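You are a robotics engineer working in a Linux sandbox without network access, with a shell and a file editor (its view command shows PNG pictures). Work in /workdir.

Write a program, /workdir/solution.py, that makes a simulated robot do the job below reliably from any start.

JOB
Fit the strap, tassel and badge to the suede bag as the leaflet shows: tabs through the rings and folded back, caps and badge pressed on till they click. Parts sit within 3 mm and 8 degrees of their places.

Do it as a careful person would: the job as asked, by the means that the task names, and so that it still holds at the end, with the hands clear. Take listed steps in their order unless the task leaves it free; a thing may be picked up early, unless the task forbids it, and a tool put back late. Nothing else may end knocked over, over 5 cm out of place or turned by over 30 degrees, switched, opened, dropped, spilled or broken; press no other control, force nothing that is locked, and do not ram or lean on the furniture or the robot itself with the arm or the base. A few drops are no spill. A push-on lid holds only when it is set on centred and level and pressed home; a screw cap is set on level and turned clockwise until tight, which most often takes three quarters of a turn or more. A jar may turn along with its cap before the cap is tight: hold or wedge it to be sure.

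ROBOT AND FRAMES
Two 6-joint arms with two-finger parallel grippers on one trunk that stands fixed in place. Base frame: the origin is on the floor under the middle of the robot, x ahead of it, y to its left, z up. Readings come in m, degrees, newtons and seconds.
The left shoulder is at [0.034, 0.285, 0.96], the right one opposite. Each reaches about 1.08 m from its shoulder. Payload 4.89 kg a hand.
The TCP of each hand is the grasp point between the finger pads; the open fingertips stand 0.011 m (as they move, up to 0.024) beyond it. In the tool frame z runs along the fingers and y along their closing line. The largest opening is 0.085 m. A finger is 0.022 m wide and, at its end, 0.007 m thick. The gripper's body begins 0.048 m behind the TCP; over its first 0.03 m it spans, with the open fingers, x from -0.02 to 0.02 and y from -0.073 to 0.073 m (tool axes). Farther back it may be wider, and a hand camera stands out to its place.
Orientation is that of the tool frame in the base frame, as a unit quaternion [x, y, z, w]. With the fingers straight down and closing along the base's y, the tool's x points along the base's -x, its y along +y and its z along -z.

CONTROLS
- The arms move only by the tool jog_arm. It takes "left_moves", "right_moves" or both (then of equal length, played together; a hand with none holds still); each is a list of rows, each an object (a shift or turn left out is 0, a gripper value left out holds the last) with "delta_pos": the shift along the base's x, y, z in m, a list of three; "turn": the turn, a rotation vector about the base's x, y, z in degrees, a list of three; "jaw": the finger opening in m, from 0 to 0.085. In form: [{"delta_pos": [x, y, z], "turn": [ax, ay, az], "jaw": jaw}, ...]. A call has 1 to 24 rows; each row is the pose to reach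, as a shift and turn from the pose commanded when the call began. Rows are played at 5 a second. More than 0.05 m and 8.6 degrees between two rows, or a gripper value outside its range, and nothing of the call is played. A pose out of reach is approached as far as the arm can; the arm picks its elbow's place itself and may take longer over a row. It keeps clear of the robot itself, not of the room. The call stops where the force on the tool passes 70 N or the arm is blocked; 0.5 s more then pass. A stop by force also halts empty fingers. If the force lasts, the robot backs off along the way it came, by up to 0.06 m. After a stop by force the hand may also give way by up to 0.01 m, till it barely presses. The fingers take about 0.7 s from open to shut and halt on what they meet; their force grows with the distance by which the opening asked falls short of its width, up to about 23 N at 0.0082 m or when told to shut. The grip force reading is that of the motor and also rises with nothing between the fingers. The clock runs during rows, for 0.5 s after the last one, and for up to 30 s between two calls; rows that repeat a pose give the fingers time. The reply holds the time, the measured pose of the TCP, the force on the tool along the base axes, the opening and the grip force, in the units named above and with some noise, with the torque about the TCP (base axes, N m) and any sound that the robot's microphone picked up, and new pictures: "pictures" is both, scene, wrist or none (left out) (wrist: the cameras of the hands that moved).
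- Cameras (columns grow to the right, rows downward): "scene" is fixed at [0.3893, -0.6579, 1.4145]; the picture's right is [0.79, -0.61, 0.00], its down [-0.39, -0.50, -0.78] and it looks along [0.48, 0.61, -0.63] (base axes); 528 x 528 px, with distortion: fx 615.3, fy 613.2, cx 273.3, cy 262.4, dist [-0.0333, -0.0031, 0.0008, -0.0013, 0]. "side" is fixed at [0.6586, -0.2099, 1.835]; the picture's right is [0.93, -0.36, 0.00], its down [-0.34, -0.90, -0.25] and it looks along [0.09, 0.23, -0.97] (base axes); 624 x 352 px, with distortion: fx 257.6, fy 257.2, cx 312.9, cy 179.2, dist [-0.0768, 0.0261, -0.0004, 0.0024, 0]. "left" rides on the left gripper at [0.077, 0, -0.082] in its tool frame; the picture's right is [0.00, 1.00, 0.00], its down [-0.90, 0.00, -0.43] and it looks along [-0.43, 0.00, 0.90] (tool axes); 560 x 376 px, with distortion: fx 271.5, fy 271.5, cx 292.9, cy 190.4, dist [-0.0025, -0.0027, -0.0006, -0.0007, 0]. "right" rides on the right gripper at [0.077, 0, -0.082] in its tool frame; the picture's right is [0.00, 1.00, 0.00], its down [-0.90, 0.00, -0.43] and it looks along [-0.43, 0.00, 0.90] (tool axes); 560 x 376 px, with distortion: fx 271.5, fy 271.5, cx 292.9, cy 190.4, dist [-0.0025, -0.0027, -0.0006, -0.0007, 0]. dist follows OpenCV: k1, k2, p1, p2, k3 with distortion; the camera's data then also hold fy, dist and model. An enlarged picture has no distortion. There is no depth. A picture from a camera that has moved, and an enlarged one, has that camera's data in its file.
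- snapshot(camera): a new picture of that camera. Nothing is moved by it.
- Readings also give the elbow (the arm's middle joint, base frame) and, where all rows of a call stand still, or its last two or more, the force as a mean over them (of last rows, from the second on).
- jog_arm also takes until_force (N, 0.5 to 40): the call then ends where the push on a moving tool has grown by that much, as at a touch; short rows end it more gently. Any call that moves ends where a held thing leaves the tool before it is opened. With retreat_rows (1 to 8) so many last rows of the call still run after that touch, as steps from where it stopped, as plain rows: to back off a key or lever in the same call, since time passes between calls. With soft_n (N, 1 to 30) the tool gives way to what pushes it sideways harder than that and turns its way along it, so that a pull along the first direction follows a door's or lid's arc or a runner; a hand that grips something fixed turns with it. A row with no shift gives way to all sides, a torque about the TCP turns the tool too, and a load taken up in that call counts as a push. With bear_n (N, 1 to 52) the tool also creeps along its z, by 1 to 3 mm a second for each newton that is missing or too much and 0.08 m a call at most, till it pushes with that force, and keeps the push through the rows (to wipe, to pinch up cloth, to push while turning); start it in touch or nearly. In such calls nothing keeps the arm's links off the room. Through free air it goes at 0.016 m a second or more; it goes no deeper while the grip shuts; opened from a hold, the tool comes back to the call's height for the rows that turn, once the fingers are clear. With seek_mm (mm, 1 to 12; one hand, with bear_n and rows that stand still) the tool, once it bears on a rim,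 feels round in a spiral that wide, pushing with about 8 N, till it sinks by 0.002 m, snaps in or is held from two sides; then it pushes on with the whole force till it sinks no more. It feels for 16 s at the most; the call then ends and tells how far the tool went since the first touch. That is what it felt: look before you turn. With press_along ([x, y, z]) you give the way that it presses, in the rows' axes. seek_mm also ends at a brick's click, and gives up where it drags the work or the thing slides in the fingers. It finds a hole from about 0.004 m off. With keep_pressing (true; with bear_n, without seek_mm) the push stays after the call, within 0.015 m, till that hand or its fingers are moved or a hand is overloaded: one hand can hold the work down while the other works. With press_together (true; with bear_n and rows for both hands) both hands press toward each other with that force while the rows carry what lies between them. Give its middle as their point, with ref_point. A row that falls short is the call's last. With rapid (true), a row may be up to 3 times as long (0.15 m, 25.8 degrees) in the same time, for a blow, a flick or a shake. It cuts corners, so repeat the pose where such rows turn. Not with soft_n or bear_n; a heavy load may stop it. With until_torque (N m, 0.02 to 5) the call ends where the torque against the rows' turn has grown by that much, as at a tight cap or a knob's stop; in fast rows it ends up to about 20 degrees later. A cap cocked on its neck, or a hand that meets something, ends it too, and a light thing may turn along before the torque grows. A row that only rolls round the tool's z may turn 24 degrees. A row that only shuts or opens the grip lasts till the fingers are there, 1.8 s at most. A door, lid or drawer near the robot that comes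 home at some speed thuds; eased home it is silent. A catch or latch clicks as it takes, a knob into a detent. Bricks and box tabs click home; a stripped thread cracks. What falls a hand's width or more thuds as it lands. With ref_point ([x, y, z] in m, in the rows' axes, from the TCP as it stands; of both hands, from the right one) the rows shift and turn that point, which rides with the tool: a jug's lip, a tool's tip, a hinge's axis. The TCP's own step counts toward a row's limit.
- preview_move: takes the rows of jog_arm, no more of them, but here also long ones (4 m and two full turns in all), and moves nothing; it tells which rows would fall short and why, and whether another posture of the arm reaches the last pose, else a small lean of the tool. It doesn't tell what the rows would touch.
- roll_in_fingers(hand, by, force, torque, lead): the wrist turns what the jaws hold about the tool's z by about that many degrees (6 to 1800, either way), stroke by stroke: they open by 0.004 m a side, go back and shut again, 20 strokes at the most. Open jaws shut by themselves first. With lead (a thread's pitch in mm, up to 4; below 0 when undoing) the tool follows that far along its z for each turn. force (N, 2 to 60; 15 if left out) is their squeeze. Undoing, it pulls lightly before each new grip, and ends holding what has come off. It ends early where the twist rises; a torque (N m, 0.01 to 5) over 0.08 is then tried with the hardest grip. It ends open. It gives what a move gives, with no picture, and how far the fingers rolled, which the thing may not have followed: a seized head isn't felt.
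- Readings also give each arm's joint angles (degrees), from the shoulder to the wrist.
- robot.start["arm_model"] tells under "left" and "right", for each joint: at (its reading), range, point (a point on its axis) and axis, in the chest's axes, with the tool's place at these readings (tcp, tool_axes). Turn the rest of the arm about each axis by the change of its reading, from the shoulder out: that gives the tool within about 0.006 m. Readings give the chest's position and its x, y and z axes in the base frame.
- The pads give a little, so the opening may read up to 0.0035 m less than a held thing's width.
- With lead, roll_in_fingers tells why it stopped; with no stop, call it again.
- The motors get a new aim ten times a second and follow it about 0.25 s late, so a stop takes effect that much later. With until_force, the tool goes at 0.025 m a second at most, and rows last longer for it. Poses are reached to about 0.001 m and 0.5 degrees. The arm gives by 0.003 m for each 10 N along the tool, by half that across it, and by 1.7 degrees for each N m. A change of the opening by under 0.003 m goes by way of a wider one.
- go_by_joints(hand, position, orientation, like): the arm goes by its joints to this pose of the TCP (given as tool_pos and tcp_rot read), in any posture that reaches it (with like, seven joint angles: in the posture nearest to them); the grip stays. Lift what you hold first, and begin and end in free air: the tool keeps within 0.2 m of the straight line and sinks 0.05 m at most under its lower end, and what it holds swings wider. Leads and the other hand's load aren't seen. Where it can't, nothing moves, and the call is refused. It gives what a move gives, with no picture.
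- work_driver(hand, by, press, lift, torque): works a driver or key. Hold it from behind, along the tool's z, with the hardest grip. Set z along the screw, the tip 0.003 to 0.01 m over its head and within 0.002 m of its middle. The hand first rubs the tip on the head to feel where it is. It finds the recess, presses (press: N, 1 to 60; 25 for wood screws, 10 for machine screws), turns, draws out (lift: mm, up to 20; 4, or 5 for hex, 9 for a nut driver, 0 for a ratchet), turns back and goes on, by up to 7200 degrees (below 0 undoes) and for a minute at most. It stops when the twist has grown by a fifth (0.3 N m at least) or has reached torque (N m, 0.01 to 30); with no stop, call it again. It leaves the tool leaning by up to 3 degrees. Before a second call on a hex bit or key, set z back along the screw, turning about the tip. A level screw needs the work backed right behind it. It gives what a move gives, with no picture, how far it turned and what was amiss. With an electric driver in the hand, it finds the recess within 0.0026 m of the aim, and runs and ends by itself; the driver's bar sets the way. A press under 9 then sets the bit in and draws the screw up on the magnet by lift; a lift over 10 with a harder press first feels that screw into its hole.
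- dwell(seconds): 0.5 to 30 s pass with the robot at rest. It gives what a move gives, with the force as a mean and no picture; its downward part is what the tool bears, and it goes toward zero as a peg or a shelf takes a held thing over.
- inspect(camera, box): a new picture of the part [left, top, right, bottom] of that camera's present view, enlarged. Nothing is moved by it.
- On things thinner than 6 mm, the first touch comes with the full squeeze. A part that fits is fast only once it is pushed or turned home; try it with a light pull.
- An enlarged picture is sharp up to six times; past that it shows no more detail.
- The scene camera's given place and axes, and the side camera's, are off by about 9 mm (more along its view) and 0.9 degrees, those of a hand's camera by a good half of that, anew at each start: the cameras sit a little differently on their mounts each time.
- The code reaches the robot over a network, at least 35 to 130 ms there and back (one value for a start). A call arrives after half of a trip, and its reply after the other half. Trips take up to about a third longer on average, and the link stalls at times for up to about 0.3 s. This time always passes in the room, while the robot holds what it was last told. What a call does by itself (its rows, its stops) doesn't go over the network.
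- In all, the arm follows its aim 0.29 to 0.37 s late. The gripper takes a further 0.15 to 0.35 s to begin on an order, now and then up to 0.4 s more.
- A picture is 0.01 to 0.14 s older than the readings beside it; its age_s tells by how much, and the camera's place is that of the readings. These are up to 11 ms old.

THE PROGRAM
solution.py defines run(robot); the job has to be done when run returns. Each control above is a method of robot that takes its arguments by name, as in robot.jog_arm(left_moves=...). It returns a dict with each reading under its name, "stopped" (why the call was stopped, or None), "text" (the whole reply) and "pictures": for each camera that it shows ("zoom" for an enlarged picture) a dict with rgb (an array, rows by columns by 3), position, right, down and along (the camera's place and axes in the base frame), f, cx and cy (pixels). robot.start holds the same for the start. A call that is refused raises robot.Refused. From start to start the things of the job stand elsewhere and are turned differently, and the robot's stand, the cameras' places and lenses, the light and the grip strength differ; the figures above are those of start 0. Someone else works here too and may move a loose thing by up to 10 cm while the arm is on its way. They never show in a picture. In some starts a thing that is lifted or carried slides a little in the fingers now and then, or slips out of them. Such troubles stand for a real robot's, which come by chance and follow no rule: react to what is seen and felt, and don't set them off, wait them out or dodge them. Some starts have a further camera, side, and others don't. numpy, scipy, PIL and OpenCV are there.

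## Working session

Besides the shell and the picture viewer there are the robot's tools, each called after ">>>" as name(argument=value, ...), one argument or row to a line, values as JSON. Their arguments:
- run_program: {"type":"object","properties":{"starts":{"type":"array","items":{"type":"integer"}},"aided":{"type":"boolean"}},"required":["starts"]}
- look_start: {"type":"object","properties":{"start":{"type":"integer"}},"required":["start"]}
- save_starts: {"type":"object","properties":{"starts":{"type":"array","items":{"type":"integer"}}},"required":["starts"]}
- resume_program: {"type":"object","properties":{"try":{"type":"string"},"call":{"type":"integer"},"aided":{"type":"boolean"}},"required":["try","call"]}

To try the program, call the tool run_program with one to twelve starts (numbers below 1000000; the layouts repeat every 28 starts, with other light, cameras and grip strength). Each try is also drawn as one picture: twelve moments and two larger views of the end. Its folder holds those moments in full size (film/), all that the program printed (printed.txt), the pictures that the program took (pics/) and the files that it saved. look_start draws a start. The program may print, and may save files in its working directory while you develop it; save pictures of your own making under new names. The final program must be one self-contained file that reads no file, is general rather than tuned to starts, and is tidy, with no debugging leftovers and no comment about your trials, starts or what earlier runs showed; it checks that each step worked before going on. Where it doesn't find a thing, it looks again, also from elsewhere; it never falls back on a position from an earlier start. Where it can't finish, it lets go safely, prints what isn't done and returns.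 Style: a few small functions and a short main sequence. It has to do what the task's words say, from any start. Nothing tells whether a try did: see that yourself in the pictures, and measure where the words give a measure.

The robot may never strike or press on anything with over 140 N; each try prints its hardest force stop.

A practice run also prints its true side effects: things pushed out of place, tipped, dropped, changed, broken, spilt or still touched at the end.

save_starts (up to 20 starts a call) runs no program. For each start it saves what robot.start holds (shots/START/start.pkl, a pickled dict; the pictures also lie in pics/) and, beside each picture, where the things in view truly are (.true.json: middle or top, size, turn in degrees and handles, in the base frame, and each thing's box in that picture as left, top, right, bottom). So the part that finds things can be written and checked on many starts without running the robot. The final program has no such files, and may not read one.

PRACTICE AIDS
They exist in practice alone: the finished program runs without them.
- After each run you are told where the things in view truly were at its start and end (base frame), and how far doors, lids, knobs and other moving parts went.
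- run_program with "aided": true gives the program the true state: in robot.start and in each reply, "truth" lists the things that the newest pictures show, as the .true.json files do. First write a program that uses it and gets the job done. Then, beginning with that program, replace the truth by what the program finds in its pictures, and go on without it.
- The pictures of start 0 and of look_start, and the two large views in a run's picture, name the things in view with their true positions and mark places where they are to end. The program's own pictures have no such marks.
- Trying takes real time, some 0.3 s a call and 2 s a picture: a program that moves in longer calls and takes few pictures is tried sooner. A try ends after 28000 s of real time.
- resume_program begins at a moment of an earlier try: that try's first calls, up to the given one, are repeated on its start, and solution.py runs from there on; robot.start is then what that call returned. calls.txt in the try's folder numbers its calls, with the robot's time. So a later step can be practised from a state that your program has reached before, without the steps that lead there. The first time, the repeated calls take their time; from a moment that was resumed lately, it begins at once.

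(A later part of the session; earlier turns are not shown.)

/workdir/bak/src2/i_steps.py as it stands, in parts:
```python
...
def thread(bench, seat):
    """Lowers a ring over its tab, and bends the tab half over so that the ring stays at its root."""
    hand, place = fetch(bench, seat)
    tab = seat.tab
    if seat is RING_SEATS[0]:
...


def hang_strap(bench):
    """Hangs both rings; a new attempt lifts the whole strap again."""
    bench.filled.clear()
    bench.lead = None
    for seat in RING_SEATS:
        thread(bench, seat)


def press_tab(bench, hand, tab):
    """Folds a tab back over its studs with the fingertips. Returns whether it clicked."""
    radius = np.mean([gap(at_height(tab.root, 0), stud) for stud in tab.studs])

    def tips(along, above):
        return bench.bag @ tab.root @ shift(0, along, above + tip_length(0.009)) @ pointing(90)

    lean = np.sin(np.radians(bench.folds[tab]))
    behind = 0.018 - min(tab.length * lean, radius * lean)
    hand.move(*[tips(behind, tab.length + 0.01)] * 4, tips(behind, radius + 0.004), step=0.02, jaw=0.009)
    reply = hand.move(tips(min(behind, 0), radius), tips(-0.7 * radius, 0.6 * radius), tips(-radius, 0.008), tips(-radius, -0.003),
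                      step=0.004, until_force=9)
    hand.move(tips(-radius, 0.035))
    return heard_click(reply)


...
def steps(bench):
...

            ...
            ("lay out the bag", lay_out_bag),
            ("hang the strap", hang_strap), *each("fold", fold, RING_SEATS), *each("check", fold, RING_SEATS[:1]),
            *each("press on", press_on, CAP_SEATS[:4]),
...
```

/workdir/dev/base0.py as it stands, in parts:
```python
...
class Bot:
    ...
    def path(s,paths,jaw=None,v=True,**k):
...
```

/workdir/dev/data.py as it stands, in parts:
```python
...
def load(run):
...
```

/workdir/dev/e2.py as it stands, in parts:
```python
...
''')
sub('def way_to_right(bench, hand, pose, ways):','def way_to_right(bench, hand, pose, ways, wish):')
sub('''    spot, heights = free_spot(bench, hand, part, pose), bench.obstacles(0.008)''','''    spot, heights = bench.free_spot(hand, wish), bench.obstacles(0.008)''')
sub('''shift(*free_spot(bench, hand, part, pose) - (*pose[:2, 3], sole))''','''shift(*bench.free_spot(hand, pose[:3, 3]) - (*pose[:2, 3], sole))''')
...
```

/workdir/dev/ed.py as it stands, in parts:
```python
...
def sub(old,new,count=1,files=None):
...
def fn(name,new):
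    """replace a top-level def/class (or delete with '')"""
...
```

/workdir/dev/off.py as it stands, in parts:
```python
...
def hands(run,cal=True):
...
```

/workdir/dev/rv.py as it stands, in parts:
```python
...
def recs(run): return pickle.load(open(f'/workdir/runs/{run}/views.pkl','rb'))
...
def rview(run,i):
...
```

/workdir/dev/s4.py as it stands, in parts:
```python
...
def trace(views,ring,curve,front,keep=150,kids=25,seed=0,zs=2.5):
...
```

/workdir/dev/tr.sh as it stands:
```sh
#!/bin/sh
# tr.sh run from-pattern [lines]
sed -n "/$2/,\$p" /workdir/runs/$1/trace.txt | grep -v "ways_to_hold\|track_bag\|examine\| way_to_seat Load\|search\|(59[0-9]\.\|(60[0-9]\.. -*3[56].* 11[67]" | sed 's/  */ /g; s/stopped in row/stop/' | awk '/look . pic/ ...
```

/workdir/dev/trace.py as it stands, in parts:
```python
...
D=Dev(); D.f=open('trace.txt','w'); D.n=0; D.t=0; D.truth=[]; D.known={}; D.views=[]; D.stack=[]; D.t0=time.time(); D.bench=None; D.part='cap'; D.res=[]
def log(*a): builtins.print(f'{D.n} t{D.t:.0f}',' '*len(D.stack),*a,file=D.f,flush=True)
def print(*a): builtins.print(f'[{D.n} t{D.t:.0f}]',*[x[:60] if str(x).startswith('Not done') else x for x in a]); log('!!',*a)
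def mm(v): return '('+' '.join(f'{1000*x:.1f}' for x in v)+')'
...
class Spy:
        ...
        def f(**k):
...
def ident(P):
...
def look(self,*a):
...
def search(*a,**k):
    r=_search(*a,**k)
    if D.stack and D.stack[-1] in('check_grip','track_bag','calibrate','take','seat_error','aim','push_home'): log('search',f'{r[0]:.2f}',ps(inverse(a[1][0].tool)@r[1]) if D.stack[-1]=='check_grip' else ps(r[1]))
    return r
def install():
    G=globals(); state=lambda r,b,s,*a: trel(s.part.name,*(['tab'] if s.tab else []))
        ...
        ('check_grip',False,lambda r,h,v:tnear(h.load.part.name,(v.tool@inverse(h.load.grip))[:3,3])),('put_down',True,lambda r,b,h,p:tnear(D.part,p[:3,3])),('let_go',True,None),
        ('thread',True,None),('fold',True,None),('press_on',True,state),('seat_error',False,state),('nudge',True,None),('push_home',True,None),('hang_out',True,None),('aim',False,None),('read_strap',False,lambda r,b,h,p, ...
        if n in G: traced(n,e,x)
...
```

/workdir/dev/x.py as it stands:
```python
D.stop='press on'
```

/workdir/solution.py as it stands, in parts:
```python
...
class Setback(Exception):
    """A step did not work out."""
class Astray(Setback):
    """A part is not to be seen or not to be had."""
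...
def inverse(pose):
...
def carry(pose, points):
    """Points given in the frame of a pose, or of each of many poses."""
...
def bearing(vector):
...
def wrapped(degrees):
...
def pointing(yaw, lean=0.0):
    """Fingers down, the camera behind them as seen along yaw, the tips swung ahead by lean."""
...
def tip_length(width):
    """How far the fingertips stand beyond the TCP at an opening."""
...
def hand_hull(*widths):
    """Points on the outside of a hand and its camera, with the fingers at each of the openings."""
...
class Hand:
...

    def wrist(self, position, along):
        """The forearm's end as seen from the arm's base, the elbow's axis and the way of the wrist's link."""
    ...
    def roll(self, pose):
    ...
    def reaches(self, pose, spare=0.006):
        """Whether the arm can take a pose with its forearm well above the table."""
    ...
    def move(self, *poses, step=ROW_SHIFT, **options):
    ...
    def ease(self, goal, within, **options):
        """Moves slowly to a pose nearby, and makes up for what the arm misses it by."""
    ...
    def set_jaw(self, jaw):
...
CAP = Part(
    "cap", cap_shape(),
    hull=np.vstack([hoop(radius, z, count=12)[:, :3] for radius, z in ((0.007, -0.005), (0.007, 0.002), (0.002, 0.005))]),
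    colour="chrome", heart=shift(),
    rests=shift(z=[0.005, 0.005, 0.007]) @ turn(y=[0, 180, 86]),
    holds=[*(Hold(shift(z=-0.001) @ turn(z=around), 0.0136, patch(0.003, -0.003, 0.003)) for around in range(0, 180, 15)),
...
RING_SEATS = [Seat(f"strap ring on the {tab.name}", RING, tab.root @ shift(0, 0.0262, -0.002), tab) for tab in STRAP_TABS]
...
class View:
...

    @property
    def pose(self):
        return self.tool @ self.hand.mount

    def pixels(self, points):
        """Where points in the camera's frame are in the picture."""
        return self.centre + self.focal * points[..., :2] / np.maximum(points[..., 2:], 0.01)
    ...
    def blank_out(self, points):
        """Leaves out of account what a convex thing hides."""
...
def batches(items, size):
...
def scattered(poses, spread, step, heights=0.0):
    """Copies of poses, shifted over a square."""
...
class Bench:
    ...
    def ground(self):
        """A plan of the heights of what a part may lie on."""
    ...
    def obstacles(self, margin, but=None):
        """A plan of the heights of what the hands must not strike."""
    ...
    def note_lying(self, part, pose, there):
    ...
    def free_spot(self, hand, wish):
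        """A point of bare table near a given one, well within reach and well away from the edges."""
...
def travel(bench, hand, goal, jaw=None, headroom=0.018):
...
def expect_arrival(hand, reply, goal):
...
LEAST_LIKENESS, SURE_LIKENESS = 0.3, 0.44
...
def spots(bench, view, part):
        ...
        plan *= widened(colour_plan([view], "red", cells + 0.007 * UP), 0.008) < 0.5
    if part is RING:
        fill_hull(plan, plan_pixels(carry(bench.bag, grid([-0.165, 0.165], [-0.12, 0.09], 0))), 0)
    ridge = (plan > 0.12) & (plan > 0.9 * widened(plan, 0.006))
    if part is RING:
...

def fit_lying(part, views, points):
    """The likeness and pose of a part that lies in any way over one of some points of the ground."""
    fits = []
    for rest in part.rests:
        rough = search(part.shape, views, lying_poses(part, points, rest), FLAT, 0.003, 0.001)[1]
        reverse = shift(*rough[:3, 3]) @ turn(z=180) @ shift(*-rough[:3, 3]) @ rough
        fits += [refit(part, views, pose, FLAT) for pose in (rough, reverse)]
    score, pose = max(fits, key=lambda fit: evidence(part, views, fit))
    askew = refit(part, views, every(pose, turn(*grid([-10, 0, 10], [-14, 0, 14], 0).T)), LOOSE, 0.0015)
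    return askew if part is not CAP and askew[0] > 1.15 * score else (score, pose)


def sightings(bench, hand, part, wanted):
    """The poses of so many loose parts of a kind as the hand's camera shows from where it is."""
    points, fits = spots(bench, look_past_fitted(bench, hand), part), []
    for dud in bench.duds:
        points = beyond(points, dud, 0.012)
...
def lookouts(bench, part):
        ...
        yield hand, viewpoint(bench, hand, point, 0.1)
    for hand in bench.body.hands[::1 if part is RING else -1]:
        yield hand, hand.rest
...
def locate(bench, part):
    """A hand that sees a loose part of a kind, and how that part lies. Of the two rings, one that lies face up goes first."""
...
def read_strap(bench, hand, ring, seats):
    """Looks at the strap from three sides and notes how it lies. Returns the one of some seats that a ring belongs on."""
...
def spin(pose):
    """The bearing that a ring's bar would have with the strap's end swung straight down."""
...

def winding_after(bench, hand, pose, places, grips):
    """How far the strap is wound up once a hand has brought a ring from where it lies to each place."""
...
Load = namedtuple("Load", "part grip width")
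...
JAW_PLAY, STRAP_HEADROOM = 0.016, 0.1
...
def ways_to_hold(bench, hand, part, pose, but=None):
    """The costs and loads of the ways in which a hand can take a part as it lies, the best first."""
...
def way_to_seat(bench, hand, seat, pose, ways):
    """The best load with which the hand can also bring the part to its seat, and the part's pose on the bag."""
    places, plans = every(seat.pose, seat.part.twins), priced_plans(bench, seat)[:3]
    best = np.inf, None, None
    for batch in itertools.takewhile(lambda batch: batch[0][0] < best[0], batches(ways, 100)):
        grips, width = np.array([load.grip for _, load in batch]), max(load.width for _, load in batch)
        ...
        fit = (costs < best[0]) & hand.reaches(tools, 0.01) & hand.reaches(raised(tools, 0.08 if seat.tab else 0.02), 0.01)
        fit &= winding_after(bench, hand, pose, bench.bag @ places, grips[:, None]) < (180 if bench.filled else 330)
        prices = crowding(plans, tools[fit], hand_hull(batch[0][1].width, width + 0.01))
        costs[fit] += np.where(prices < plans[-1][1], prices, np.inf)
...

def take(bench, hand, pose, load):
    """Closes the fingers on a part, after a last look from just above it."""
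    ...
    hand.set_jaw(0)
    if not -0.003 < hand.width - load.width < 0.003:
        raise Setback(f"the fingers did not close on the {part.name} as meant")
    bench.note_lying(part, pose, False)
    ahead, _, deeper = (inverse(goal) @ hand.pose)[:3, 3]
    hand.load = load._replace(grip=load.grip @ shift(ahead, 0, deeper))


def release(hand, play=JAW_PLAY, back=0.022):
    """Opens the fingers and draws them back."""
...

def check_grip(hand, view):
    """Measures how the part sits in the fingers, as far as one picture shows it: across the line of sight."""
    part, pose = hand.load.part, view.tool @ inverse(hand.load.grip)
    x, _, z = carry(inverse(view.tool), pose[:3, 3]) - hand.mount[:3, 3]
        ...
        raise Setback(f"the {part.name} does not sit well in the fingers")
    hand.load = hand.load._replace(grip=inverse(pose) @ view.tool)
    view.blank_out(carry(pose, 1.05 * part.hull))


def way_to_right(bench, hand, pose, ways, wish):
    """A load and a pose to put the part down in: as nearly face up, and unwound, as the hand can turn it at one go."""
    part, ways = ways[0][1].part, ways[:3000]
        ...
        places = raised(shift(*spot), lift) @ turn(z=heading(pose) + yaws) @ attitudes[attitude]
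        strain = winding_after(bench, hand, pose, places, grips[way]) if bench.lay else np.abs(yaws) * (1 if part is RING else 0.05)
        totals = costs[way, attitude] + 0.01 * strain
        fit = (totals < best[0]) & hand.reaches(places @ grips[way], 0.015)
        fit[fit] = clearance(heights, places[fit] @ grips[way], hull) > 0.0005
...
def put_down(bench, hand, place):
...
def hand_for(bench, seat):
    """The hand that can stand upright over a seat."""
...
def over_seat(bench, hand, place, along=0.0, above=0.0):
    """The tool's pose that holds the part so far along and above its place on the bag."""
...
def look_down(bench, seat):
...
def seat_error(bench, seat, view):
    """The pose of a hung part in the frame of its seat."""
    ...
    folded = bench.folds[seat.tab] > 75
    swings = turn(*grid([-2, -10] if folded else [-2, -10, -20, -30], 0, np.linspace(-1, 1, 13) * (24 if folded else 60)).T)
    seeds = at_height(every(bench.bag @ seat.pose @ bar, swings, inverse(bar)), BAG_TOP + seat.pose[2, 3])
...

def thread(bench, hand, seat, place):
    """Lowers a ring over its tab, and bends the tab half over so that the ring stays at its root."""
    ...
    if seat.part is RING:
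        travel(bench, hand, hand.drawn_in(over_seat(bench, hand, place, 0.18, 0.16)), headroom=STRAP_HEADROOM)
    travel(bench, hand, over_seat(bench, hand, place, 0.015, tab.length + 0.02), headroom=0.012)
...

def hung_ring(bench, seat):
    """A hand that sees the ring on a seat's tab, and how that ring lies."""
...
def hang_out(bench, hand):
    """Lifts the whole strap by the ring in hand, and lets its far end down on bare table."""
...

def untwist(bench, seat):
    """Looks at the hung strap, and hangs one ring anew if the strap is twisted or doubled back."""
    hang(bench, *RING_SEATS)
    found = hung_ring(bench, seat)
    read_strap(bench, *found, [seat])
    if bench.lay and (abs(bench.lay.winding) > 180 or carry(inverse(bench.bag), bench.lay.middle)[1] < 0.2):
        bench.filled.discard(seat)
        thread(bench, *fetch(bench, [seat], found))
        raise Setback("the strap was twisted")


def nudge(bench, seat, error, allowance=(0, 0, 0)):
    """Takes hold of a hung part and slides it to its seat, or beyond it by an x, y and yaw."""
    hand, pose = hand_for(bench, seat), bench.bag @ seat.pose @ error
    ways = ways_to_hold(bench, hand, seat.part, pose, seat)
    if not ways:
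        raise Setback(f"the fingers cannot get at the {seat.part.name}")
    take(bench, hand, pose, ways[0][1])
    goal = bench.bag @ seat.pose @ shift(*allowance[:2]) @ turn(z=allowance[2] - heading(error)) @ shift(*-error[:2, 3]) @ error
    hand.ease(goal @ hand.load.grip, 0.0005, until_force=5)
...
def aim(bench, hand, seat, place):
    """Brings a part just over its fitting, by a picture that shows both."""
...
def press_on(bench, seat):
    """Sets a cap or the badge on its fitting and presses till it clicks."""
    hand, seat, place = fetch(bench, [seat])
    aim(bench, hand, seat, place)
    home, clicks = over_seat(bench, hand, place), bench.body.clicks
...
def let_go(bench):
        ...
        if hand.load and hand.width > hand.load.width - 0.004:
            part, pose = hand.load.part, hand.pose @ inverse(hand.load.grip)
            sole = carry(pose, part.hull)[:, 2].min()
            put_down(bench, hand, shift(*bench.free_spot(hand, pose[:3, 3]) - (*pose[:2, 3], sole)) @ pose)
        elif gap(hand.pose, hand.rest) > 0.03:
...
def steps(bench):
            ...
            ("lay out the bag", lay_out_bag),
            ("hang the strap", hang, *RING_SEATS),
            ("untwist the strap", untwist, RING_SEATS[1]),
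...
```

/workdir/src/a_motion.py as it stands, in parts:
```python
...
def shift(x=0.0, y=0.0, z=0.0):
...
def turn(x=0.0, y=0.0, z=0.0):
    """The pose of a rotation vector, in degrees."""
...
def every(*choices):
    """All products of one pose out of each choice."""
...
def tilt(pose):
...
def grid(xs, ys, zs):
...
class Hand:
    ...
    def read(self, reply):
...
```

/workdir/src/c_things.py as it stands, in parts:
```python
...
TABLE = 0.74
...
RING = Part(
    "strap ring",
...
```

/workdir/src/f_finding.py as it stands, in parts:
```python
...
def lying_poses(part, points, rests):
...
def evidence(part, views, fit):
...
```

```bash
cd /workdir && sh dev/tr.sh 020_start13 "hang the strap" 400 150 | grep -A0 "p3[456] "; sh dev/tr.sh 020_start4 "hang the strap" 600 150 | sed -n '/t354 put_down/,/p80 /p' | head -16; sed -n '/^def tip_length/,/^class Body/p' src/a_motion.py; sed -n '88,103p' src/c_things.py
```

```text
p34 80 t136 fit_lying 0.414 (619.0 176.1 753.0)y-170.0t135 TRUE d(2.0 -1.1 2.0)y19.0t112
p35 82 t140 fit_lying 0.371 (620.4 174.2 753.0)y-169.3t65 TRUE d(0.6 0.8 2.0)y19.0t112
p36 84 t144 fit_lying 0.201 (625.9 173.9 756.0)y-177.8t90 TRUE d(-4.9 1.1 -1.0)y19.0t112
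201 t354 put_down TRUE d(40.0 -57.0 -17.7)y-149.0t99
p69 p70 204 t358 fit_lying 0.321 (908.6 172.8 755.7)y61.4t86 TRUE d(1.4 0.2 0.3)y-149.0t99
p71 205 t358 fit_lying 0.244 (843.1 378.3 753.0)y-252.6t45 TRUE d(66.9 -205.3 3.0)y-149.0t99
p72 207 t362 fit_lying 0.257 (909.6 172.9 757.9)y61.6t119 TRUE d(0.4 0.1 -1.9)y-149.0t99
p73 209 t366 fit_lying 0.196 (909.6 174.1 756.0)y59.7t90 TRUE d(0.4 -1.1 -0.0)y-149.0t99
p74 p75 212 t372 fit_lying 0.275 (720.1 201.0 756.0)y-8.9t90 TRUE d(-33.1 -23.0 45.0)y-23.0t13
p76 213 t372 fit_lying 0.285 (924.9 165.1 756.0)y64.4t90 TRUE d(-14.9 7.9 -0.0)y-149.0t99
p77 214 t372 fit_lying 0.384 (1056.6 -16.0 753.0)y-195.1t135 TRUE d(-146.6 189.0 3.0)y-149.0t99
p78 216 t379 fit_lying 0.277 (1045.1 -33.4 756.5)y-7.8t149 TRUE d(-135.1 206.4 -0.5)y-149.0t99
p79 218 t382 fit_lying 0.205 (1049.5 -10.3 753.0)y-188.0t45 TRUE d(-139.5 183.3 3.0)y-149.0t99
p80 p81 221 t387 fit_lying 0.273 (732.6 264.7 756.0)y-204.9t90 TRUE d(-45.6 -86.7 45.0)y-23.0t13
def tip_length(width):
    """How far the fingertips stand beyond the TCP at an opening."""
    return np.interp(width, [0, 0.02, 0.045, 0.065, WIDEST], [0.0242, 0.024, 0.0217, 0.0175, 0.011])


def finger_sections(width, margin=0.0):
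    """Rings of points round each finger, from its tip to the palm, in the tool's frame."""
    tip, inner = tip_length(width), width / 2
    sections = [(tip + margin, 0.011, inner, inner + 0.007), (tip - 0.003, 0.011, inner, inner + 0.0075),
                (tip - 0.014, 0.011, inner, inner + 0.013), (tip - 0.039, 0.011, inner, inner + 0.02),
                (tip - 0.043, 0.018, inner, inner + 0.028), (-0.05, 0.02, 0.012, max(inner + 0.031, 0.066))]
    finger = np.array([grid(np.linspace(-1, 1, 4) * (half + margin), [near - margin, far + margin], z)
                       for z, half, near, far in sections])
    return finger, finger * (1, -1, 1)


def hand_hull(*widths):
    """Points on the outside of a hand and its camera, with the fingers at each of the openings."""
    fingers = [finger for width in widths for finger in finger_sections(width)]
    halfway = [(finger[1:-1] + finger[2:]) / 2 for finger in fingers]
    body = carry(turn(z=np.arange(0, 360, 30)), [(0.045, 0, -0.08), (0.055, 0, -0.15), (0.07, 0, -0.25)])
    camera = carry(MOUNT, grid([-0.021, 0, 0.021], [-0.021, 0, 0.021], [0.003, -0.023]))
    plug = grid(-0.062, [-0.02, 0, 0.02], [-0.077, -0.125])
    return np.vstack([points.reshape(-1, 3) for points in (*fingers, *halfway, body, camera, plug)])


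def camera_pose(picture):
    pose = shift(*picture["position"])
    pose[:3, :3] = Rotation.from_matrix(np.transpose([picture[key] for key in ("right", "down", "along")])).as_matrix()
    return pose


class Body:
PLATE, PLATE_CORNERS = shift(0.0749, -0.0369, 0), ((-0.0161, -0.0061, 0.0003), (0.0161, 0.0061, 0.0035))
PLATE_SHAPE = Shape(block(*PLATE_CORNERS, pitch=0.001), probes=[("suede", lacks(grid([-0.013, 0, 0.013], [-0.004, 0.004], 0.0035)))])
STUD_SHAPE = Shape(hoop(0.00325, 0.00835, count=30), hoop(0.0018, 0.0127, count=20), wire([(0, 0, 0.0065), (0, 0, 0.012)], 0.0018, 0.0006),
                   *(line((x, -0.011, 0.00835), (x, 0.011, 0.00835), pitch=0.002) for x in (-0.0122, 0.0122)),
                   probes=[("leather", has(hoop(0.005, 0.00835)))])
BAG = bag_shape()
BAG_CORNERS = np.array([(side * x, y, 0) for side in (1, -1) for x, y in
                        ((0.11, -0.111), (0.139, -0.092), (0.156, 0.092), (0.135, 0.12))])

RAILS = [((-0.075, y - 0.007, 0), (0.075, y + 0.007, RAIL_TOP - BOARD_TOP)) for y in (0.011, 0.0812)]
BOARD = Shape(block((-0.1, -0.1197, -0.009), (0.1, 0.1197, 0), 0.0005, 0.008), *(block(*rail, pitch=0.008) for rail in RAILS),
              probes=[("wood", has(grid(np.linspace(-0.085, 0.085, 5), np.linspace(-0.105, 0.105, 6), 0))),
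                      ("wood", lacks(grid([-0.115, 0.115], [-0.08, 0, 0.08], -0.009)),
                       lacks(grid([-0.07, 0, 0.07], [-0.135, 0.135], -0.009)))])

RIVET = (0, 0.0128, 0)
```

```bash
cd /workdir && sed -n 1,30p dev/rv.py; nproc; cat > dev/rg0.py <<'E'
from rv import *
import re,os
cases=[]
for d in sorted(glob.glob('/workdir/runs/0*')):
    run=os.path.basename(d)
    if int(run[:3])<12 or not os.path.exists(d+'/views.pkl'): continue
    R=recs(run); L=open(d+'/trace.txt').read().split('\n'); fits={}
    for a,b in zip(L,L[1:]):
        m=re.search(r'pic (\d+)',a); f=re.search(r'fit_lying ([\d.]+) \((\S+) (\S+) (\S+)\)',b)
        if m and f: fits[int(m[1])]=(float(f[1]),np.array([float(x) for x in f.groups()[1:]])/1000)
    end=[int(l.split()[0]) for l in L if '===== fold' in l]; end=end[0] if end else 1e9
    i=0
    while i<len(R):
        e=R[i]
        if e['stack'][-1:]==['examine'] and e['n']<end and i in fits:
            ids=[i]
            if i+1<len(R) and R[i+1]['stack'][-1:]==['examine'] and i+1 in fits and np.linalg.norm(fits[i][1]-fits[i+1][1])<0.04: ids.append(i+1)
            T=[t for k in range(max(0,i-4),ids[-1]+1) for t in R[k]['truth'] if 'ring' in t['name'] and np.linalg.norm(t['centre']-fits[i][1])<0.03 and t['centre'][2]<0.79]
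            cases.append((run,ids,fits[i][1],T[-1] if T else None,[fits[k][0] for k in ids])); i=ids[-1]
        i+=1
pickle.dump(cases,open('rg.pkl','wb'))
print(len(cases),sum(c[3] is None for c in cases),sorted(c[3]['tilt'] for c in cases if c[3] and 8<c[3]['tilt']<172))
print([c[3] for c in cases if c[3] and 100<c[3]['tilt']<120][0])
E
cd dev && python rg0.py
```

```text
# replay the views of a traced run
import sys; sys.path.insert(0,'/workdir/dev')
from off import *
from mont import mont
import functools, glob
np.set_printoptions(precision=4,suppress=True,linewidth=200)
@functools.lru_cache(None)
def recs(run): return pickle.load(open(f'/workdir/runs/{run}/views.pkl','rb'))
def pic(run,i): return sorted(glob.glob(f'/workdir/runs/{run}/pics/*_zoom.png'),key=lambda f:int(f.split('/')[-1].split('_')[0]))[-len(recs(run)):][i]
def rview(run,i):
    e=recs(run)[i]; h=FakeHand(e['side']); h.mount=e['mount']; h.width=e['width']; h.cast=e['cast']; h.load=None
    C=e['tool']@MOUNT; rgb=cv2.imread(pic(run,i))[...,::-1].copy()
    v=View(h,dict(rgb=rgb,position=C[:3,3],right=C[:3,0],down=C[:3,1],along=C[:3,2],f=e['focal'],cx=e['centre'][0]+.5,cy=e['centre'][1]+.5)); v.rgb=rgb; v.e=e
    return v
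def find(run,*names): return [i for i,e in enumerate(recs(run)) if e['stack'][-len(names):]==list(names)]
def mm(v): return '('+' '.join(f'{1000*x:.1f}' for x in v)+')'
def ps(P): return f'{mm(P[:3,3])}y{heading(P):.1f}t{tilt(P):.0f}'
if __name__=='__main__':
    # rv.py cols scale run:i,j run:k
    ims=[]
    for a in sys.argv[3:]:
        run,ii=a.split(':')
        ims+=[pic(run,int(i)) for i in ii.split(',')]
    mont(ims,'/workdir/v/a.png',int(sys.argv[1]),float(sys.argv[2]))
2
229 84 [46, 71, 80, 80, 80, 96, 98, 99, 99, 110, 112, 112, 112, 113, 119, 130, 130, 130, 130, 130, 130, 130, 130, 131, 138, 144, 144, 157, 163, 168]
{'name': 'strap ring', 'centre': [0.851, 0.11, 0.755], 'size': [0.04, 0.068, 0.012], 'yaw': -161.0, 'tilt': 119, 'foot_top_z': [0.733, 0.776]}
```

```bash
cd /workdir/dev && cat > rg1.py <<'E'
from rv import *
import time
from multiprocessing import Pool
C=pickle.load(open('rg.pkl','rb'))
pos=[c for c in C if c[3] and 8<c[3]['tilt']<172 and len(c[1])==2]; neg=[c for c in C if not c[3] and len(c[1])==2]
def fit2(part, views, points, top=4):
    fits = []
    for rest in part.rests:
        rough = search(part.shape, views, lying_poses(part, points, rest), FLAT, 0.003, 0.001)[1]
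        reverse = shift(*rough[:3, 3]) @ turn(z=180) @ shift(*-rough[:3, 3]) @ rough
        fits += [refit(part, views, pose, FLAT) for pose in (rough, reverse)]
    fits.sort(key=lambda fit: -evidence(part, views, fit))
    score, pose = fits[0]
    askew = max((refit(part, views, every(pose, turn(*grid([-10, 0, 10], [-20, 0, 20], [-8,0,8]).T)), LOOSE, 0.0015) for _,pose in fits[:top]),key=lambda fit: evidence(part, views, fit))
    return askew if askew[0] > 1.15 * score else (score, pose)
def one(c):
    run,ids,p,T,old=c
    V=[rview(run,i) for i in ids]; 
    e=recs(run)[ids[0]]
    s0,P0=fit_lying(RING,V[:1],p*(1,1,0)+(0,0,TABLE)+grid([-.012,0,.012],[-.012,0,.012],0))
    pts=(P0@RING.heart)[:3,3]*(1,1,0)+(0,0,TABLE)+grid([-.005,0,.005],[-.005,0,.005],0)
    o=f"{run}:{ids[0]} "+(f"t{T['tilt']}" if T else 'neg')
    for f in (fit_lying,fit2):
        t=time.time(); s,P=f(RING,V,pts); o+=f" | {s:.2f} t{tilt(P):.0f} "+(f"e{1000*np.linalg.norm(T['centre']-P[:3,3]):.0f}" if T else '')
    return o+f' {time.time()-t:.1f}s'
if __name__=='__main__':
    with Pool(2) as p:
        for o in p.imap(one,pos+sorted(neg,key=lambda c:-c[4][1])[:14]): print(o)
E
OMP_NUM_THREADS=1 python rg1.py
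```

```text
014_start1:32 t130 | 0.43 t132 e1 | 0.43 t132 e1 1.2s
014_start1:38 t130 | 0.29 t135 e1 | 0.34 t131 e2 1.1s
014_start1:47 t130 | 0.40 t132 e1 | 0.40 t132 e1 1.2s
014_start1:55 t130 | 0.39 t132 e1 | 0.38 t133 e1 1.2s
014_start2:23 t80 | 0.24 t77 e3 | 0.31 t110 e4 1.2s
014_start4:23 t96 | 0.35 t103 e1 | 0.31 t107 e3 1.2s
014_start7:28 t71 | 0.21 t106 e4 | 0.35 t70 e1 1.3s
015_start4:83 t168 | 0.49 t168 e1 | 0.48 t168 e1 1.2s
015_start4:91 t138 | 0.43 t136 e1 | 0.43 t136 e1 1.2s
015_start4:102 t144 | 0.46 t147 e1 | 0.45 t149 e1 1.2s
019_start4:25 t130 | 0.36 t132 e1 | 0.36 t132 e1 1.2s
019_start4:34 t130 | 0.32 t131 e2 | 0.33 t132 e1 1.2s
019_start4:43 t130 | 0.37 t127 e1 | 0.36 t132 e2 1.2s
020_start10:135 t119 | 0.36 t120 e0 | 0.37 t117 e1 1.2s
020_start10:145 t131 | 0.35 t131 e2 | 0.35 t131 e2 1.2s
020_start10:159 t157 | 0.41 t150 e3 | 0.44 t159 e2 1.2s
020_start13:30 t112 | 0.20 t107 e4 | 0.32 t113 e3 1.2s
020_start13:35 t112 | 0.20 t90 e5 | 0.33 t115 e3 1.2s
020_start13:59 t112 | 0.27 t108 e2 | 0.33 t111 e2 1.2s
020_start13:84 t99 | 0.28 t103 e1 | 0.29 t94 e2 1.1s
020_start13:102 t113 | 0.34 t114 e2 | 0.35 t114 e2 1.1s
020_start13:127 t80 | 0.31 t78 e2 | 0.35 t68 e2 1.1s
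020_start13:168 t98 | 0.26 t90 e2 | 0.33 t95 e2 1.1s
020_start13:176 t110 | 0.30 t114 e0 | 0.34 t109 e2 1.1s
020_start4:25 t144 | 0.42 t144 e2 | 0.36 t135 e1 1.1s
020_start4:35 t130 | 0.32 t131 e1 | 0.33 t131 e1 1.1s
020_start4:72 t99 | 0.28 t105 e2 | 0.33 t111 e2 1.1s
020_start4:152 t163 | 0.47 t169 e1 | 0.47 t169 e1 1.1s
020_start8:105 t46 | 0.25 t122 e16 | 0.24 t109 e10 1.2s
020_start9:38 t80 | 0.30 t103 e1 | 0.28 t68 e3 1.1s
015_start1:64 neg | 0.19 t44  | 0.19 t44  1.1s
015_start1:48 neg | 0.18 t102  | 0.21 t92  1.1s
015_start8:40 neg | 0.19 t90  | 0.19 t90  1.1s
015_start8:73 neg | 0.19 t95  | 0.18 t95  1.1s
015_start1:80 neg | 0.13 t45  | 0.13 t45  1.2s
015_start8:57 neg | 0.14 t45  | 0.16 t73  1.2s
015_start1:31 neg | 0.15 t92  | 0.18 t111  1.2s
014_start7:64 neg | 0.14 t164  | 0.17 t89  1.2s
019_start4:80 neg | 0.18 t171  | 0.17 t68  1.2s
019_start13:89 neg | 0.16 t61  | 0.17 t65  1.3s
019_start4:185 neg | 0.14 t180  | 0.18 t156  1.3s
014_start7:53 neg | 0.15 t135  | 0.15 t135  1.2s
020_start10:56 neg | 0.16 t163  | 0.16 t160  1.2s
020_start10:99 neg | 0.24 t137  | 0.24 t136  1.2s
```

```bash
cd /workdir && cp -r src bak/src4 && cat dev/ed.py && sed -n '1,/^def tip_length/p' src/a_motion.py | grep -v '^$' | sed -n '1,95p'; python dev/rv.py 2 1 020_start8:30,40
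```

```text
import glob
def sub(old,new,count=1,files=None):
    hits=[f for f in (files or glob.glob('/workdir/src/*.py')+['/workdir/dev/trace.py']) if old in open(f).read()]
    assert len(hits)==1,(hits,old)
    s=open(hits[0]).read(); assert count==0 or s.count(old)==count,(s.count(old),old)
    open(hits[0],'w').write(s.replace(old,new))
def fn(name,new):
    """replace a top-level def/class (or delete with '')"""
    import re
    hits=[]
    for f in glob.glob('/workdir/src/*.py'):
        s=open(f).read(); m=re.search(r'^(def|class) '+name+r'\b.*\n(?:(?: .*)?\n)*',s+'\n',re.M)
        if m: hits.append((f,s,m))
    assert len(hits)==1,(name,len(hits))
    f,s,m=hits[0]; rest=s[m.end():]; new=new.strip('\n')
    out=s[:m.start()]+(new+'\n\n\n' if new else '')+rest
    open(f,'w').write(out.rstrip('\n')+'\n')
"""Fits the strap, the tassel and the badge to the suede bag, in the order of the leaflet."""
import itertools
from collections import namedtuple
import cv2
import numpy as np
from scipy import ndimage
from scipy.optimize import least_squares
from scipy.spatial.transform import Rotation
class Setback(Exception):
    """A step did not work out."""
class Astray(Setback):
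    """A part is not to be seen or not to be had."""
# ---------------------------------------------------------------- frames
UP = np.array([0.0, 0.0, 1.0])
def shift(x=0.0, y=0.0, z=0.0):
    offset = np.stack(np.broadcast_arrays(x, y, z), -1)
    pose = np.tile(np.eye(4), (*offset.shape[:-1], 1, 1))
    pose[..., :3, 3] = offset
    return pose
def turn(x=0.0, y=0.0, z=0.0):
    """The pose of a rotation vector, in degrees."""
    vector = np.radians(np.stack(np.broadcast_arrays(x, y, z), -1))
    pose = np.tile(np.eye(4), (vector.size // 3, 1, 1))
    pose[:, :3, :3] = Rotation.from_rotvec(vector.reshape(-1, 3)).as_matrix()
    return pose.reshape(*vector.shape[:-1], 4, 4)
def inverse(pose):
    return np.linalg.inv(pose)
def every(*choices):
    """All products of one pose out of each choice."""
    poses = np.eye(4)[None]
    for choice in choices:
        poses = (poses[:, None] @ np.reshape(choice, (-1, 4, 4))).reshape(-1, 4, 4)
    return poses
def carry(pose, points):
    """Points given in the frame of a pose, or of each of many poses."""
    origin = pose[:3, 3] if pose.ndim == 2 else pose[:, None, :3, 3]
    return np.asarray(points, float) @ np.swapaxes(pose[..., :3, :3], -1, -2) + origin
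def turn_between(start, goal):
    """The rotation vector from one pose to another, in degrees about the base's axes."""
    return Rotation.from_matrix(goal[..., :3, :3] @ start[:3, :3].T).as_rotvec(degrees=True)
def gap(one, other):
    return np.linalg.norm((one - other)[..., :3, 3], axis=-1)
def angle(one, other):
    return np.linalg.norm(turn_between(one, other), axis=-1)
def bearing(vector):
    return np.degrees(np.arctan2(vector[..., 1], vector[..., 0]))
def heading(pose):
    return bearing(pose[..., 1]) - 90
def tilt(pose):
    return np.degrees(np.arccos(np.clip(pose[..., 2, 2], -1, 1)))
def wrapped(degrees):
    return (degrees + 180) % 360 - 180
def unit(vector):
    return vector / (np.linalg.norm(vector, axis=-1, keepdims=True) + 1e-12)
def raised(pose, by):
    return shift(z=by) @ pose
def at_height(pose, z):
    return raised(pose, z - pose[..., 2, 3])
def pointing(yaw, lean=0.0):
    """Fingers down, the camera behind them as seen along yaw, the tips swung ahead by lean."""
    return turn(z=yaw) @ turn(y=180 - np.asarray(lean))
def grid(xs, ys, zs):
    return np.array(list(itertools.product(*map(np.atleast_1d, (xs, ys, zs)))), float)
# ---------------------------------------------------------------- the robot
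ARM_BASE = np.array([0.06, 0.42, 0.96])
ARM_SPAN, WRIST_OFFSET, WRIST_LINK, HAND_LENGTH = 0.811, 0.134, 0.1, 0.242
ROLL_LIMIT, WIDEST = 172, 0.085
ROW_SHIFT, ROW_TURN, MOST_ROWS = 0.046, 8.2, 24
MOUNT = shift(0.077, 0, -0.082) @ turn(y=-25.47) @ turn(z=90)
def tip_length(width):
```

```bash
cd /workdir/dev && cat > ../src/g_rolling.py <<'E'


# ---------------------------------------------------------------- rolling a strap ring over between the hands

# The right hand pinches the ring's bar, and the left one takes the leather end back by its sides.
PINCHES = [Load(RING, shift(0.009, -0.039) @ pointing(90, 90) @ turn(z=side), 0.004) for side in (90, -90)]
RING_GRIP = shift(0, 0.016, -0.003) @ pointing(90, -7) @ shift(z=-tip_length(0.024))


def way_to_roll(bench, seat, pose, ways):
    """The loads of the left and the right hand, and the ring's poses before and after the roll that does most good."""
    hand, helper = bench.body.hands
    point = carry(bench.bag, (0, 0.22, 0.16))
    stand = shift(*point) @ turn(z=bearing(point - helper.base) - 90) @ turn(x=-25)
    offers, best = stand @ turn(y=np.arange(0, 360, 10)), (np.inf,)
    ways = [(cost + 20 * max(load.grip[1, 2] - 0.05, 0), load) for cost, load in ways]
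    for (cost, load), pinch, flip in itertools.product(sorted(ways, key=lambda way: way[0])[:60], PINCHES, (0, 180)):
        tools, end = offers @ load.grip, stand @ turn(y=flip)
        wound = winding_after(bench.lay, (hand, load.grip, pose, offers), (helper, pinch.grip, offers, end),
                              (hand, RING_GRIP, stand, bench.bag @ seat.pose))
        costs = (cost + 0.01 * np.abs(np.abs(wound) - flip) + flip / 180 + ((180 - tilt(tools)) / 30) ** 2
                 + 0.05 * (np.abs(helper.roll(offers @ pinch.grip)) - 120).clip(0))
        costs[~(hand.reaches(tools) & helper.reaches(offers @ pinch.grip))] = np.inf
        best = min(best, (costs.min(), load, pinch, offers[costs.argmin()], end), key=lambda choice: choice[0])
    if best[0] == np.inf:
        raise Setback("there is no way to roll the strap ring over")
    return best[1:]


def hand_over(giver, taker, load):
    """One hand takes the ring out of the other, after a look from both."""
    ready = giver.held @ load.grip @ shift(z=-0.045)
    expect_arrival(taker, taker.move(ready, jaw=load.width + 0.025), ready)
    views = [hand.look(giver.held[:3, 3], 0.1) for hand in (giver, taker)]
    seeds = every(giver.held @ RING.heart, turn(*grid([-10, 0, 10], [-40, -20, 0, 20, 40], [-10, 0, 10]).T), inverse(RING.heart))
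    score, pose = search(RING.shape, views, scattered(seeds, 0.003, 0.003, [-0.003, 0, 0.003]), LOOSE, 0.002, 0.0003)
    if score < 0.5 * LEAST_LIKENESS:
        raise Setback("the strap ring does not sit well in the fingers")
    for back, within in ((0.012, 0.002), (0, 0.0007)):
        taker.ease(pose @ load.grip @ shift(z=-back), within, until_force=4)
    taker.set_jaw(0)
    if abs(taker.width - load.width) > 0.003:
        release(taker, back=0.045)
        raise Setback("the strap ring did not pass from hand to hand")
    taker.load = load
    release(giver, back=0.045)


def roll_over(bench, seat):
    """Passes the ring in the left hand to the right one and back, till it is face up and its strap is not twisted."""
    hand, helper = bench.body.hands
    for _ in range(4):
        pose = hand.held
        load, pinch, offer, end = way_to_roll(bench, seat, pose, [(0, hand.load)])
        travel(bench, hand, offer @ load.grip, headroom=STRAP_HEADROOM)
        hand_over(hand, helper, pinch)
        expect_arrival(helper, helper.move(end @ pinch.grip), end @ pinch.grip)
        hand_over(helper, hand, Load(RING, turn(y=180 * (tilt(end) > 90)) @ RING_GRIP, 0.024))
        if bench.lay:
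            wound = winding_after(bench.lay, (hand, load.grip, pose, offer), (helper, pinch.grip, offer, end))
            bench.lay = bench.lay._replace(winding=wound)
        view = hand.look(end[:3, 3], 0.1)
        check_grip(hand, view)
        as_meant, reversed_ = likeness(RING.shape, [view], hand.held @ turn(y=[0, 180]), 0.0005)
        if reversed_ > as_meant:
            hand.load, bench.lay = hand.load._replace(grip=turn(y=180) @ hand.load.grip), None
        if tilt(hand.held) < 90 and abs(winding_after(bench.lay, (hand, hand.load.grip, hand.held, bench.bag @ seat.pose))) < 180:
            return
    raise Setback("the strap ring will not come face up")


def fetch_ring(bench, seats):
    """Finds a loose strap ring and gets it face up into the left hand. Returns the one of some seats that it belongs on."""
    hand, pose, ways = find_hold(bench, RING)
    seat = read_strap(bench, hand, pose, seats)
    load, _ = way_to_seat(bench, hand, seat, pose, ways)
    take(bench, hand, pose, load or way_to_roll(bench, seat, pose, ways)[0])
    if not load or hand.width < load.width - 0.003:
        roll_over(bench, seat)
    return seat
E
cat > e9.py <<'E'
from ed import *
sub('''    def wrist(self, position, along):''','''    @property
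    def held(self):
        """The pose of the part in the fingers."""
        return self.pose @ inverse(self.load.grip)

    def wrist(self, position, along):''')
fn('fit_lying','''
def fit_lying(part, views, points):
    """The likeness and pose of a part that lies in any way over one of some points of the ground."""
    fits = []
    for rest in part.rests:
        rough = search(part.shape, views, lying_poses(part, points, rest), FLAT, 0.003, 0.001)[1]
        reverse = shift(*rough[:3, 3]) @ turn(z=180) @ shift(*-rough[:3, 3]) @ rough
        fits += [refit(part, views, pose, FLAT) for pose in (rough, reverse)]
    fits.sort(key=lambda fit: -evidence(part, views, fit))
    if part is CAP:
        return fits[0]
    skews = turn(*grid([-10, 0, 10], [-18, 0, 18], [-8, 0, 8]).T)
    askew = max((refit(part, views, every(pose, skews), LOOSE, 0.0015) for _, pose in fits[:2 * len(views)]),
                key=lambda fit: evidence(part, views, fit))
    return askew if askew[0] > 1.15 * fits[0][0] else fits[0]
''')
sub('''    for hand in bench.body.hands[::1 if part is RING else -1]:''','''    for hand in [bench.body.left] if part is RING else bench.body.hands[::-1]:''')
fn('winding_after','''
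def winding_after(lay, *moves):
    """How far the strap is wound up after some moves, or 0 if its lay is not known.
    A move is a hand, its grip, and the ring's poses before and after."""
    if lay is None:
        return 0
    total = lay.winding
    for hand, grip, start, goal in moves:
        rolled = hand.roll(start @ grip) - hand.roll(goal @ grip)
        before, after = (bearing(pose[..., :3, 3] - lay.far_end) for pose in (start, goal))
        total = total + rolled + wrapped(spin(goal) - spin(start) - rolled) - 2 * wrapped(after - before)
    return total
''')
sub('''        fit &= winding_after(bench, hand, pose, bench.bag @ places, grips[:, None]) < (180 if bench.filled else 330)
''','''        if seat.part is RING and bench.filled:
            fit &= np.abs(winding_after(bench.lay, (hand, grips[:, None], pose, bench.bag @ places))) < 180
''')
sub('''    best = np.inf, None, None
    for batch in itertools.takewhile(lambda batch: batch[0][0] < best[0], batches(ways, 100)):''','''    best = np.inf, None, None
    for batch in itertools.takewhile(lambda batch: batch[0][0] < best[0] and tilt(pose) < 60, batches(ways, 100)):''')
sub('''    if not -0.003 < hand.width - load.width < 0.003:
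        raise Setback(f"the fingers did not close on the {part.name} as meant")
    bench.note_lying(part, pose, False)
    ahead, _, deeper = (inverse(goal) @ hand.pose)[:3, 3]
    hand.load = load._replace(grip=load.grip @ shift(ahead, 0, deeper))
''','''    ahead, _, deeper = (inverse(goal) @ hand.pose)[:3, 3]
    hand.load = squeezed(load._replace(grip=load.grip @ shift(ahead, 0, deeper)), hand.width)
    bench.note_lying(part, pose, False)
''')
sub('''def take(bench, hand, pose, load):''','''def squeezed(load, width):
    """A load once the fingers have closed to a width. The pads may have squared the part up to another hold."""
    if abs(width - load.width) < 0.003:
        return load
    for hold in load.part.holds:
        frame = inverse(load.grip) @ hold.frame
        if abs(width - hold.width) < 0.002 and abs(frame[1, 1]) > 0.6:
            squaring = Rotation.align_vectors([[0, np.sign(frame[1, 1]), 0]], [frame[:3, 1]])[0].as_rotvec(degrees=True)
            frame = shift(*frame[:3, 3] * (1, 0, 1)) @ turn(*squaring) @ shift(*-frame[:3, 3]) @ frame
            return Load(load.part, hold.frame @ inverse(frame), hold.width)
    raise Setback(f"the fingers did not close on the {load.part.name} as meant")


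def take(bench, hand, pose, load):''')
sub('''    hand.load = hand.load._replace(grip=inverse(pose) @ view.tool)
    view.blank_out(carry(pose, 1.05 * part.hull))
''','''    hand.load = hand.load._replace(grip=inverse(pose) @ view.tool)
''')
sub('''    check_grip(hand, view)
    score, pose = search(seat.fitting''','''    check_grip(hand, view)
    view.blank_out(carry(hand.held, 1.05 * seat.part.hull))
    score, pose = search(seat.fitting''')
sub('''def way_to_right(bench, hand, pose, ways, wish):
    """A load and a pose to put the part down in: as nearly face up, and unwound, as the hand can turn it at one go."""''','''def way_to_right(bench, hand, pose, ways):
    """A load and a pose to put the part down in, as nearly face up as the hand can turn it at one go."""''')
sub('''    if part is RING:
        costs += 0.05 * (tilt(attitudes) - 50).clip(0) + 5 * ups[1].clip(0)
    spot, heights = bench.free_spot(hand, wish), bench.obstacles(0.008)''','''    spot, heights = bench.free_spot(hand, pose[:3, 3]), bench.obstacles(0.008)''')
sub('''        strain = winding_after(bench, hand, pose, places, grips[way]) if bench.lay else np.abs(yaws) * (1 if part is RING else 0.05)
        totals = costs[way, attitude] + 0.01 * strain
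''','''        totals = costs[way, attitude] + 0.0005 * np.abs(yaws)
''')
fn('fetch','''
def find_hold(bench, part):
    """A hand that sees a loose part of a kind, how that part lies, and the ways to take it."""
    hand, pose = locate(bench, part)
    ways = ways_to_hold(bench, hand, part, pose)
    if not ways:
        bench.duds.append((pose @ part.heart)[:3, 3])
        raise Astray(f"the fingers cannot get at the {part.name}")
    return hand, pose, ways


def fetch(bench, seat):
    """Finds a part for a seat, lays it face up if need be and picks it up.
    Returns the hand and the pose that the part is to have on the bag."""
    for _ in range(5):
        hand, pose, ways = find_hold(bench, seat.part)
        load, place = way_to_seat(bench, hand, seat, pose, ways)
        if load:
            take(bench, hand, pose, load)
            return hand, place
        load, place = way_to_right(bench, hand, pose, ways)
        take(bench, hand, pose, load)
        put_down(bench, hand, place)
    raise Setback(f"the {seat.part.name} will not lie face up")
''')
sub('''    hand, seat, place = fetch(bench, [seat])
    aim(''','''    hand, place = fetch(bench, seat)
    aim(''')
sub('over_seat(bench, hand, place, 0.18, 0.16)','over_seat(bench, hand, place, 0.31, 0.12)')
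fn('hung_ring','''
def hung_pose(bench, seat):
    return bench.bag @ seat.pose @ seat_error(bench, seat, look_down(bench, seat))


def take_hung(bench, seat, pose):
    """Takes hold of a part that hangs on its tab, and returns the hand."""
    hand = hand_for(bench, seat)
    ways = ways_to_hold(bench, hand, seat.part, pose, seat)
    if not ways:
        raise Setback(f"the fingers cannot get at the {seat.part.name}")
    take(bench, hand, pose, ways[0][1])
    return hand
''')
sub('''def hung_pose(bench, seat):
    return bench.bag @ seat.pose @ seat_error(bench, seat, look_down(bench, seat))
''','''def hung_pose(bench, seat):
    error = seat_error(bench, seat, look_down(bench, seat))
    return bench.bag @ seat.pose @ error
''')
fn('hang','''
def hang_strap(bench):
    """Hangs both rings. A strap whose second ring is not to be had is hauled in by its first."""
    hand = bench.body.left
    while empty := [seat for seat in RING_SEATS if seat not in bench.filled]:
        try:
            seat = fetch_ring(bench, empty)
        except Astray:
            for seat in bench.filled.intersection(RING_SEATS):
                take_hung(bench, seat, hung_pose(bench, seat))
                bench.filled.remove(seat)
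                hang_out(bench, hand)
                thread(bench, seat, hand, seat.pose)
            raise
        thread(bench, seat, hand, seat.pose)


def hang(bench, seat):
    if seat.part is RING:
        hang_strap(bench)
    elif seat not in bench.filled:
        thread(bench, seat, *fetch(bench, seat))
''')
sub('def thread(bench, hand, seat, place):','def thread(bench, seat, hand, place):')
sub('("hang the strap", hang, *RING_SEATS)','("hang the strap", hang_strap)')
fn('untwist','''
def untwist(bench, seat):
    """Looks at the hung strap, and hangs one ring anew if the strap is twisted."""
    hang_strap(bench)
    pose = hung_pose(bench, seat)
    read_strap(bench, bench.body.left, pose, [seat])
    if abs(winding_after(bench.lay)) > 180:
        hand = take_hung(bench, seat, pose)
        bench.filled.remove(seat)
        roll_over(bench, seat)
        thread(bench, seat, hand, seat.pose)
''')
sub('''    hand, pose = hand_for(bench, seat), bench.bag @ seat.pose @ error
    ways = ways_to_hold(bench, hand, seat.part, pose, seat)
    if not ways:
        raise Setback(f"the fingers cannot get at the {seat.part.name}")
    take(bench, hand, pose, ways[0][1])
    goal =''','''    hand = take_hung(bench, seat, bench.bag @ seat.pose @ error)
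    goal =''')
sub('[-2, -10, -20, -30]','[-2, -10, -18]')
sub('''            part, pose = hand.load.part, hand.pose @ inverse(hand.load.grip)
            sole = carry(pose, part.hull)[:, 2].min()
''','''            pose = hand.held
            sole = min(carry(pose, hand.load.part.hull)[:, 2].min(), carry(hand.pose, hand_hull(hand.width))[:, 2].min())
''')
sub("lambda r,b,h,p,s:f'{b.lay and round(b.lay.winding)} TRUE '+ident(p))","lambda r,b,h,p,s:f'{b.lay and (round(b.lay.winding),mm(carry(inverse(b.bag),b.lay.middle)))} TRUE '+ident(p)),('roll_over',True,lambda r,b,s:b.lay and b.lay.winding),('way_to_roll',False,None),('hand_over',True,None)")
sub("'aim','push_home'):","'aim','push_home','hand_over'):")
sub("def install():","""_lk=likeness
def likeness(*a):
    r=_lk(*a)
    if D.stack and D.stack[-1]=='roll_over': log('faces',r)
    return r
def install():""")
E
python e9.py && cd .. && cat build.sh && ls src && ./build.sh dev/trace.py dev/x.py && python -c "
import solution as s, scipy; print(scipy.__version__)"; python -m pyflakes solution.py 2>&1 | head
```

```text
#!/bin/sh
cd /workdir; cat src/*.py "$@" > solution.py; python -c "import ast;ast.parse(open('solution.py').read())"; python -m pyflakes solution.py 2>/dev/null | head
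a_motion.py
b_shapes.py
c_things.py
d_vision.py
e_bench.py
f_finding.py
f_strap.py
g_handling.py
g_rolling.py
h_layout.py
i_steps.py
1.16.1
python3.13: No module named pyflakes
```

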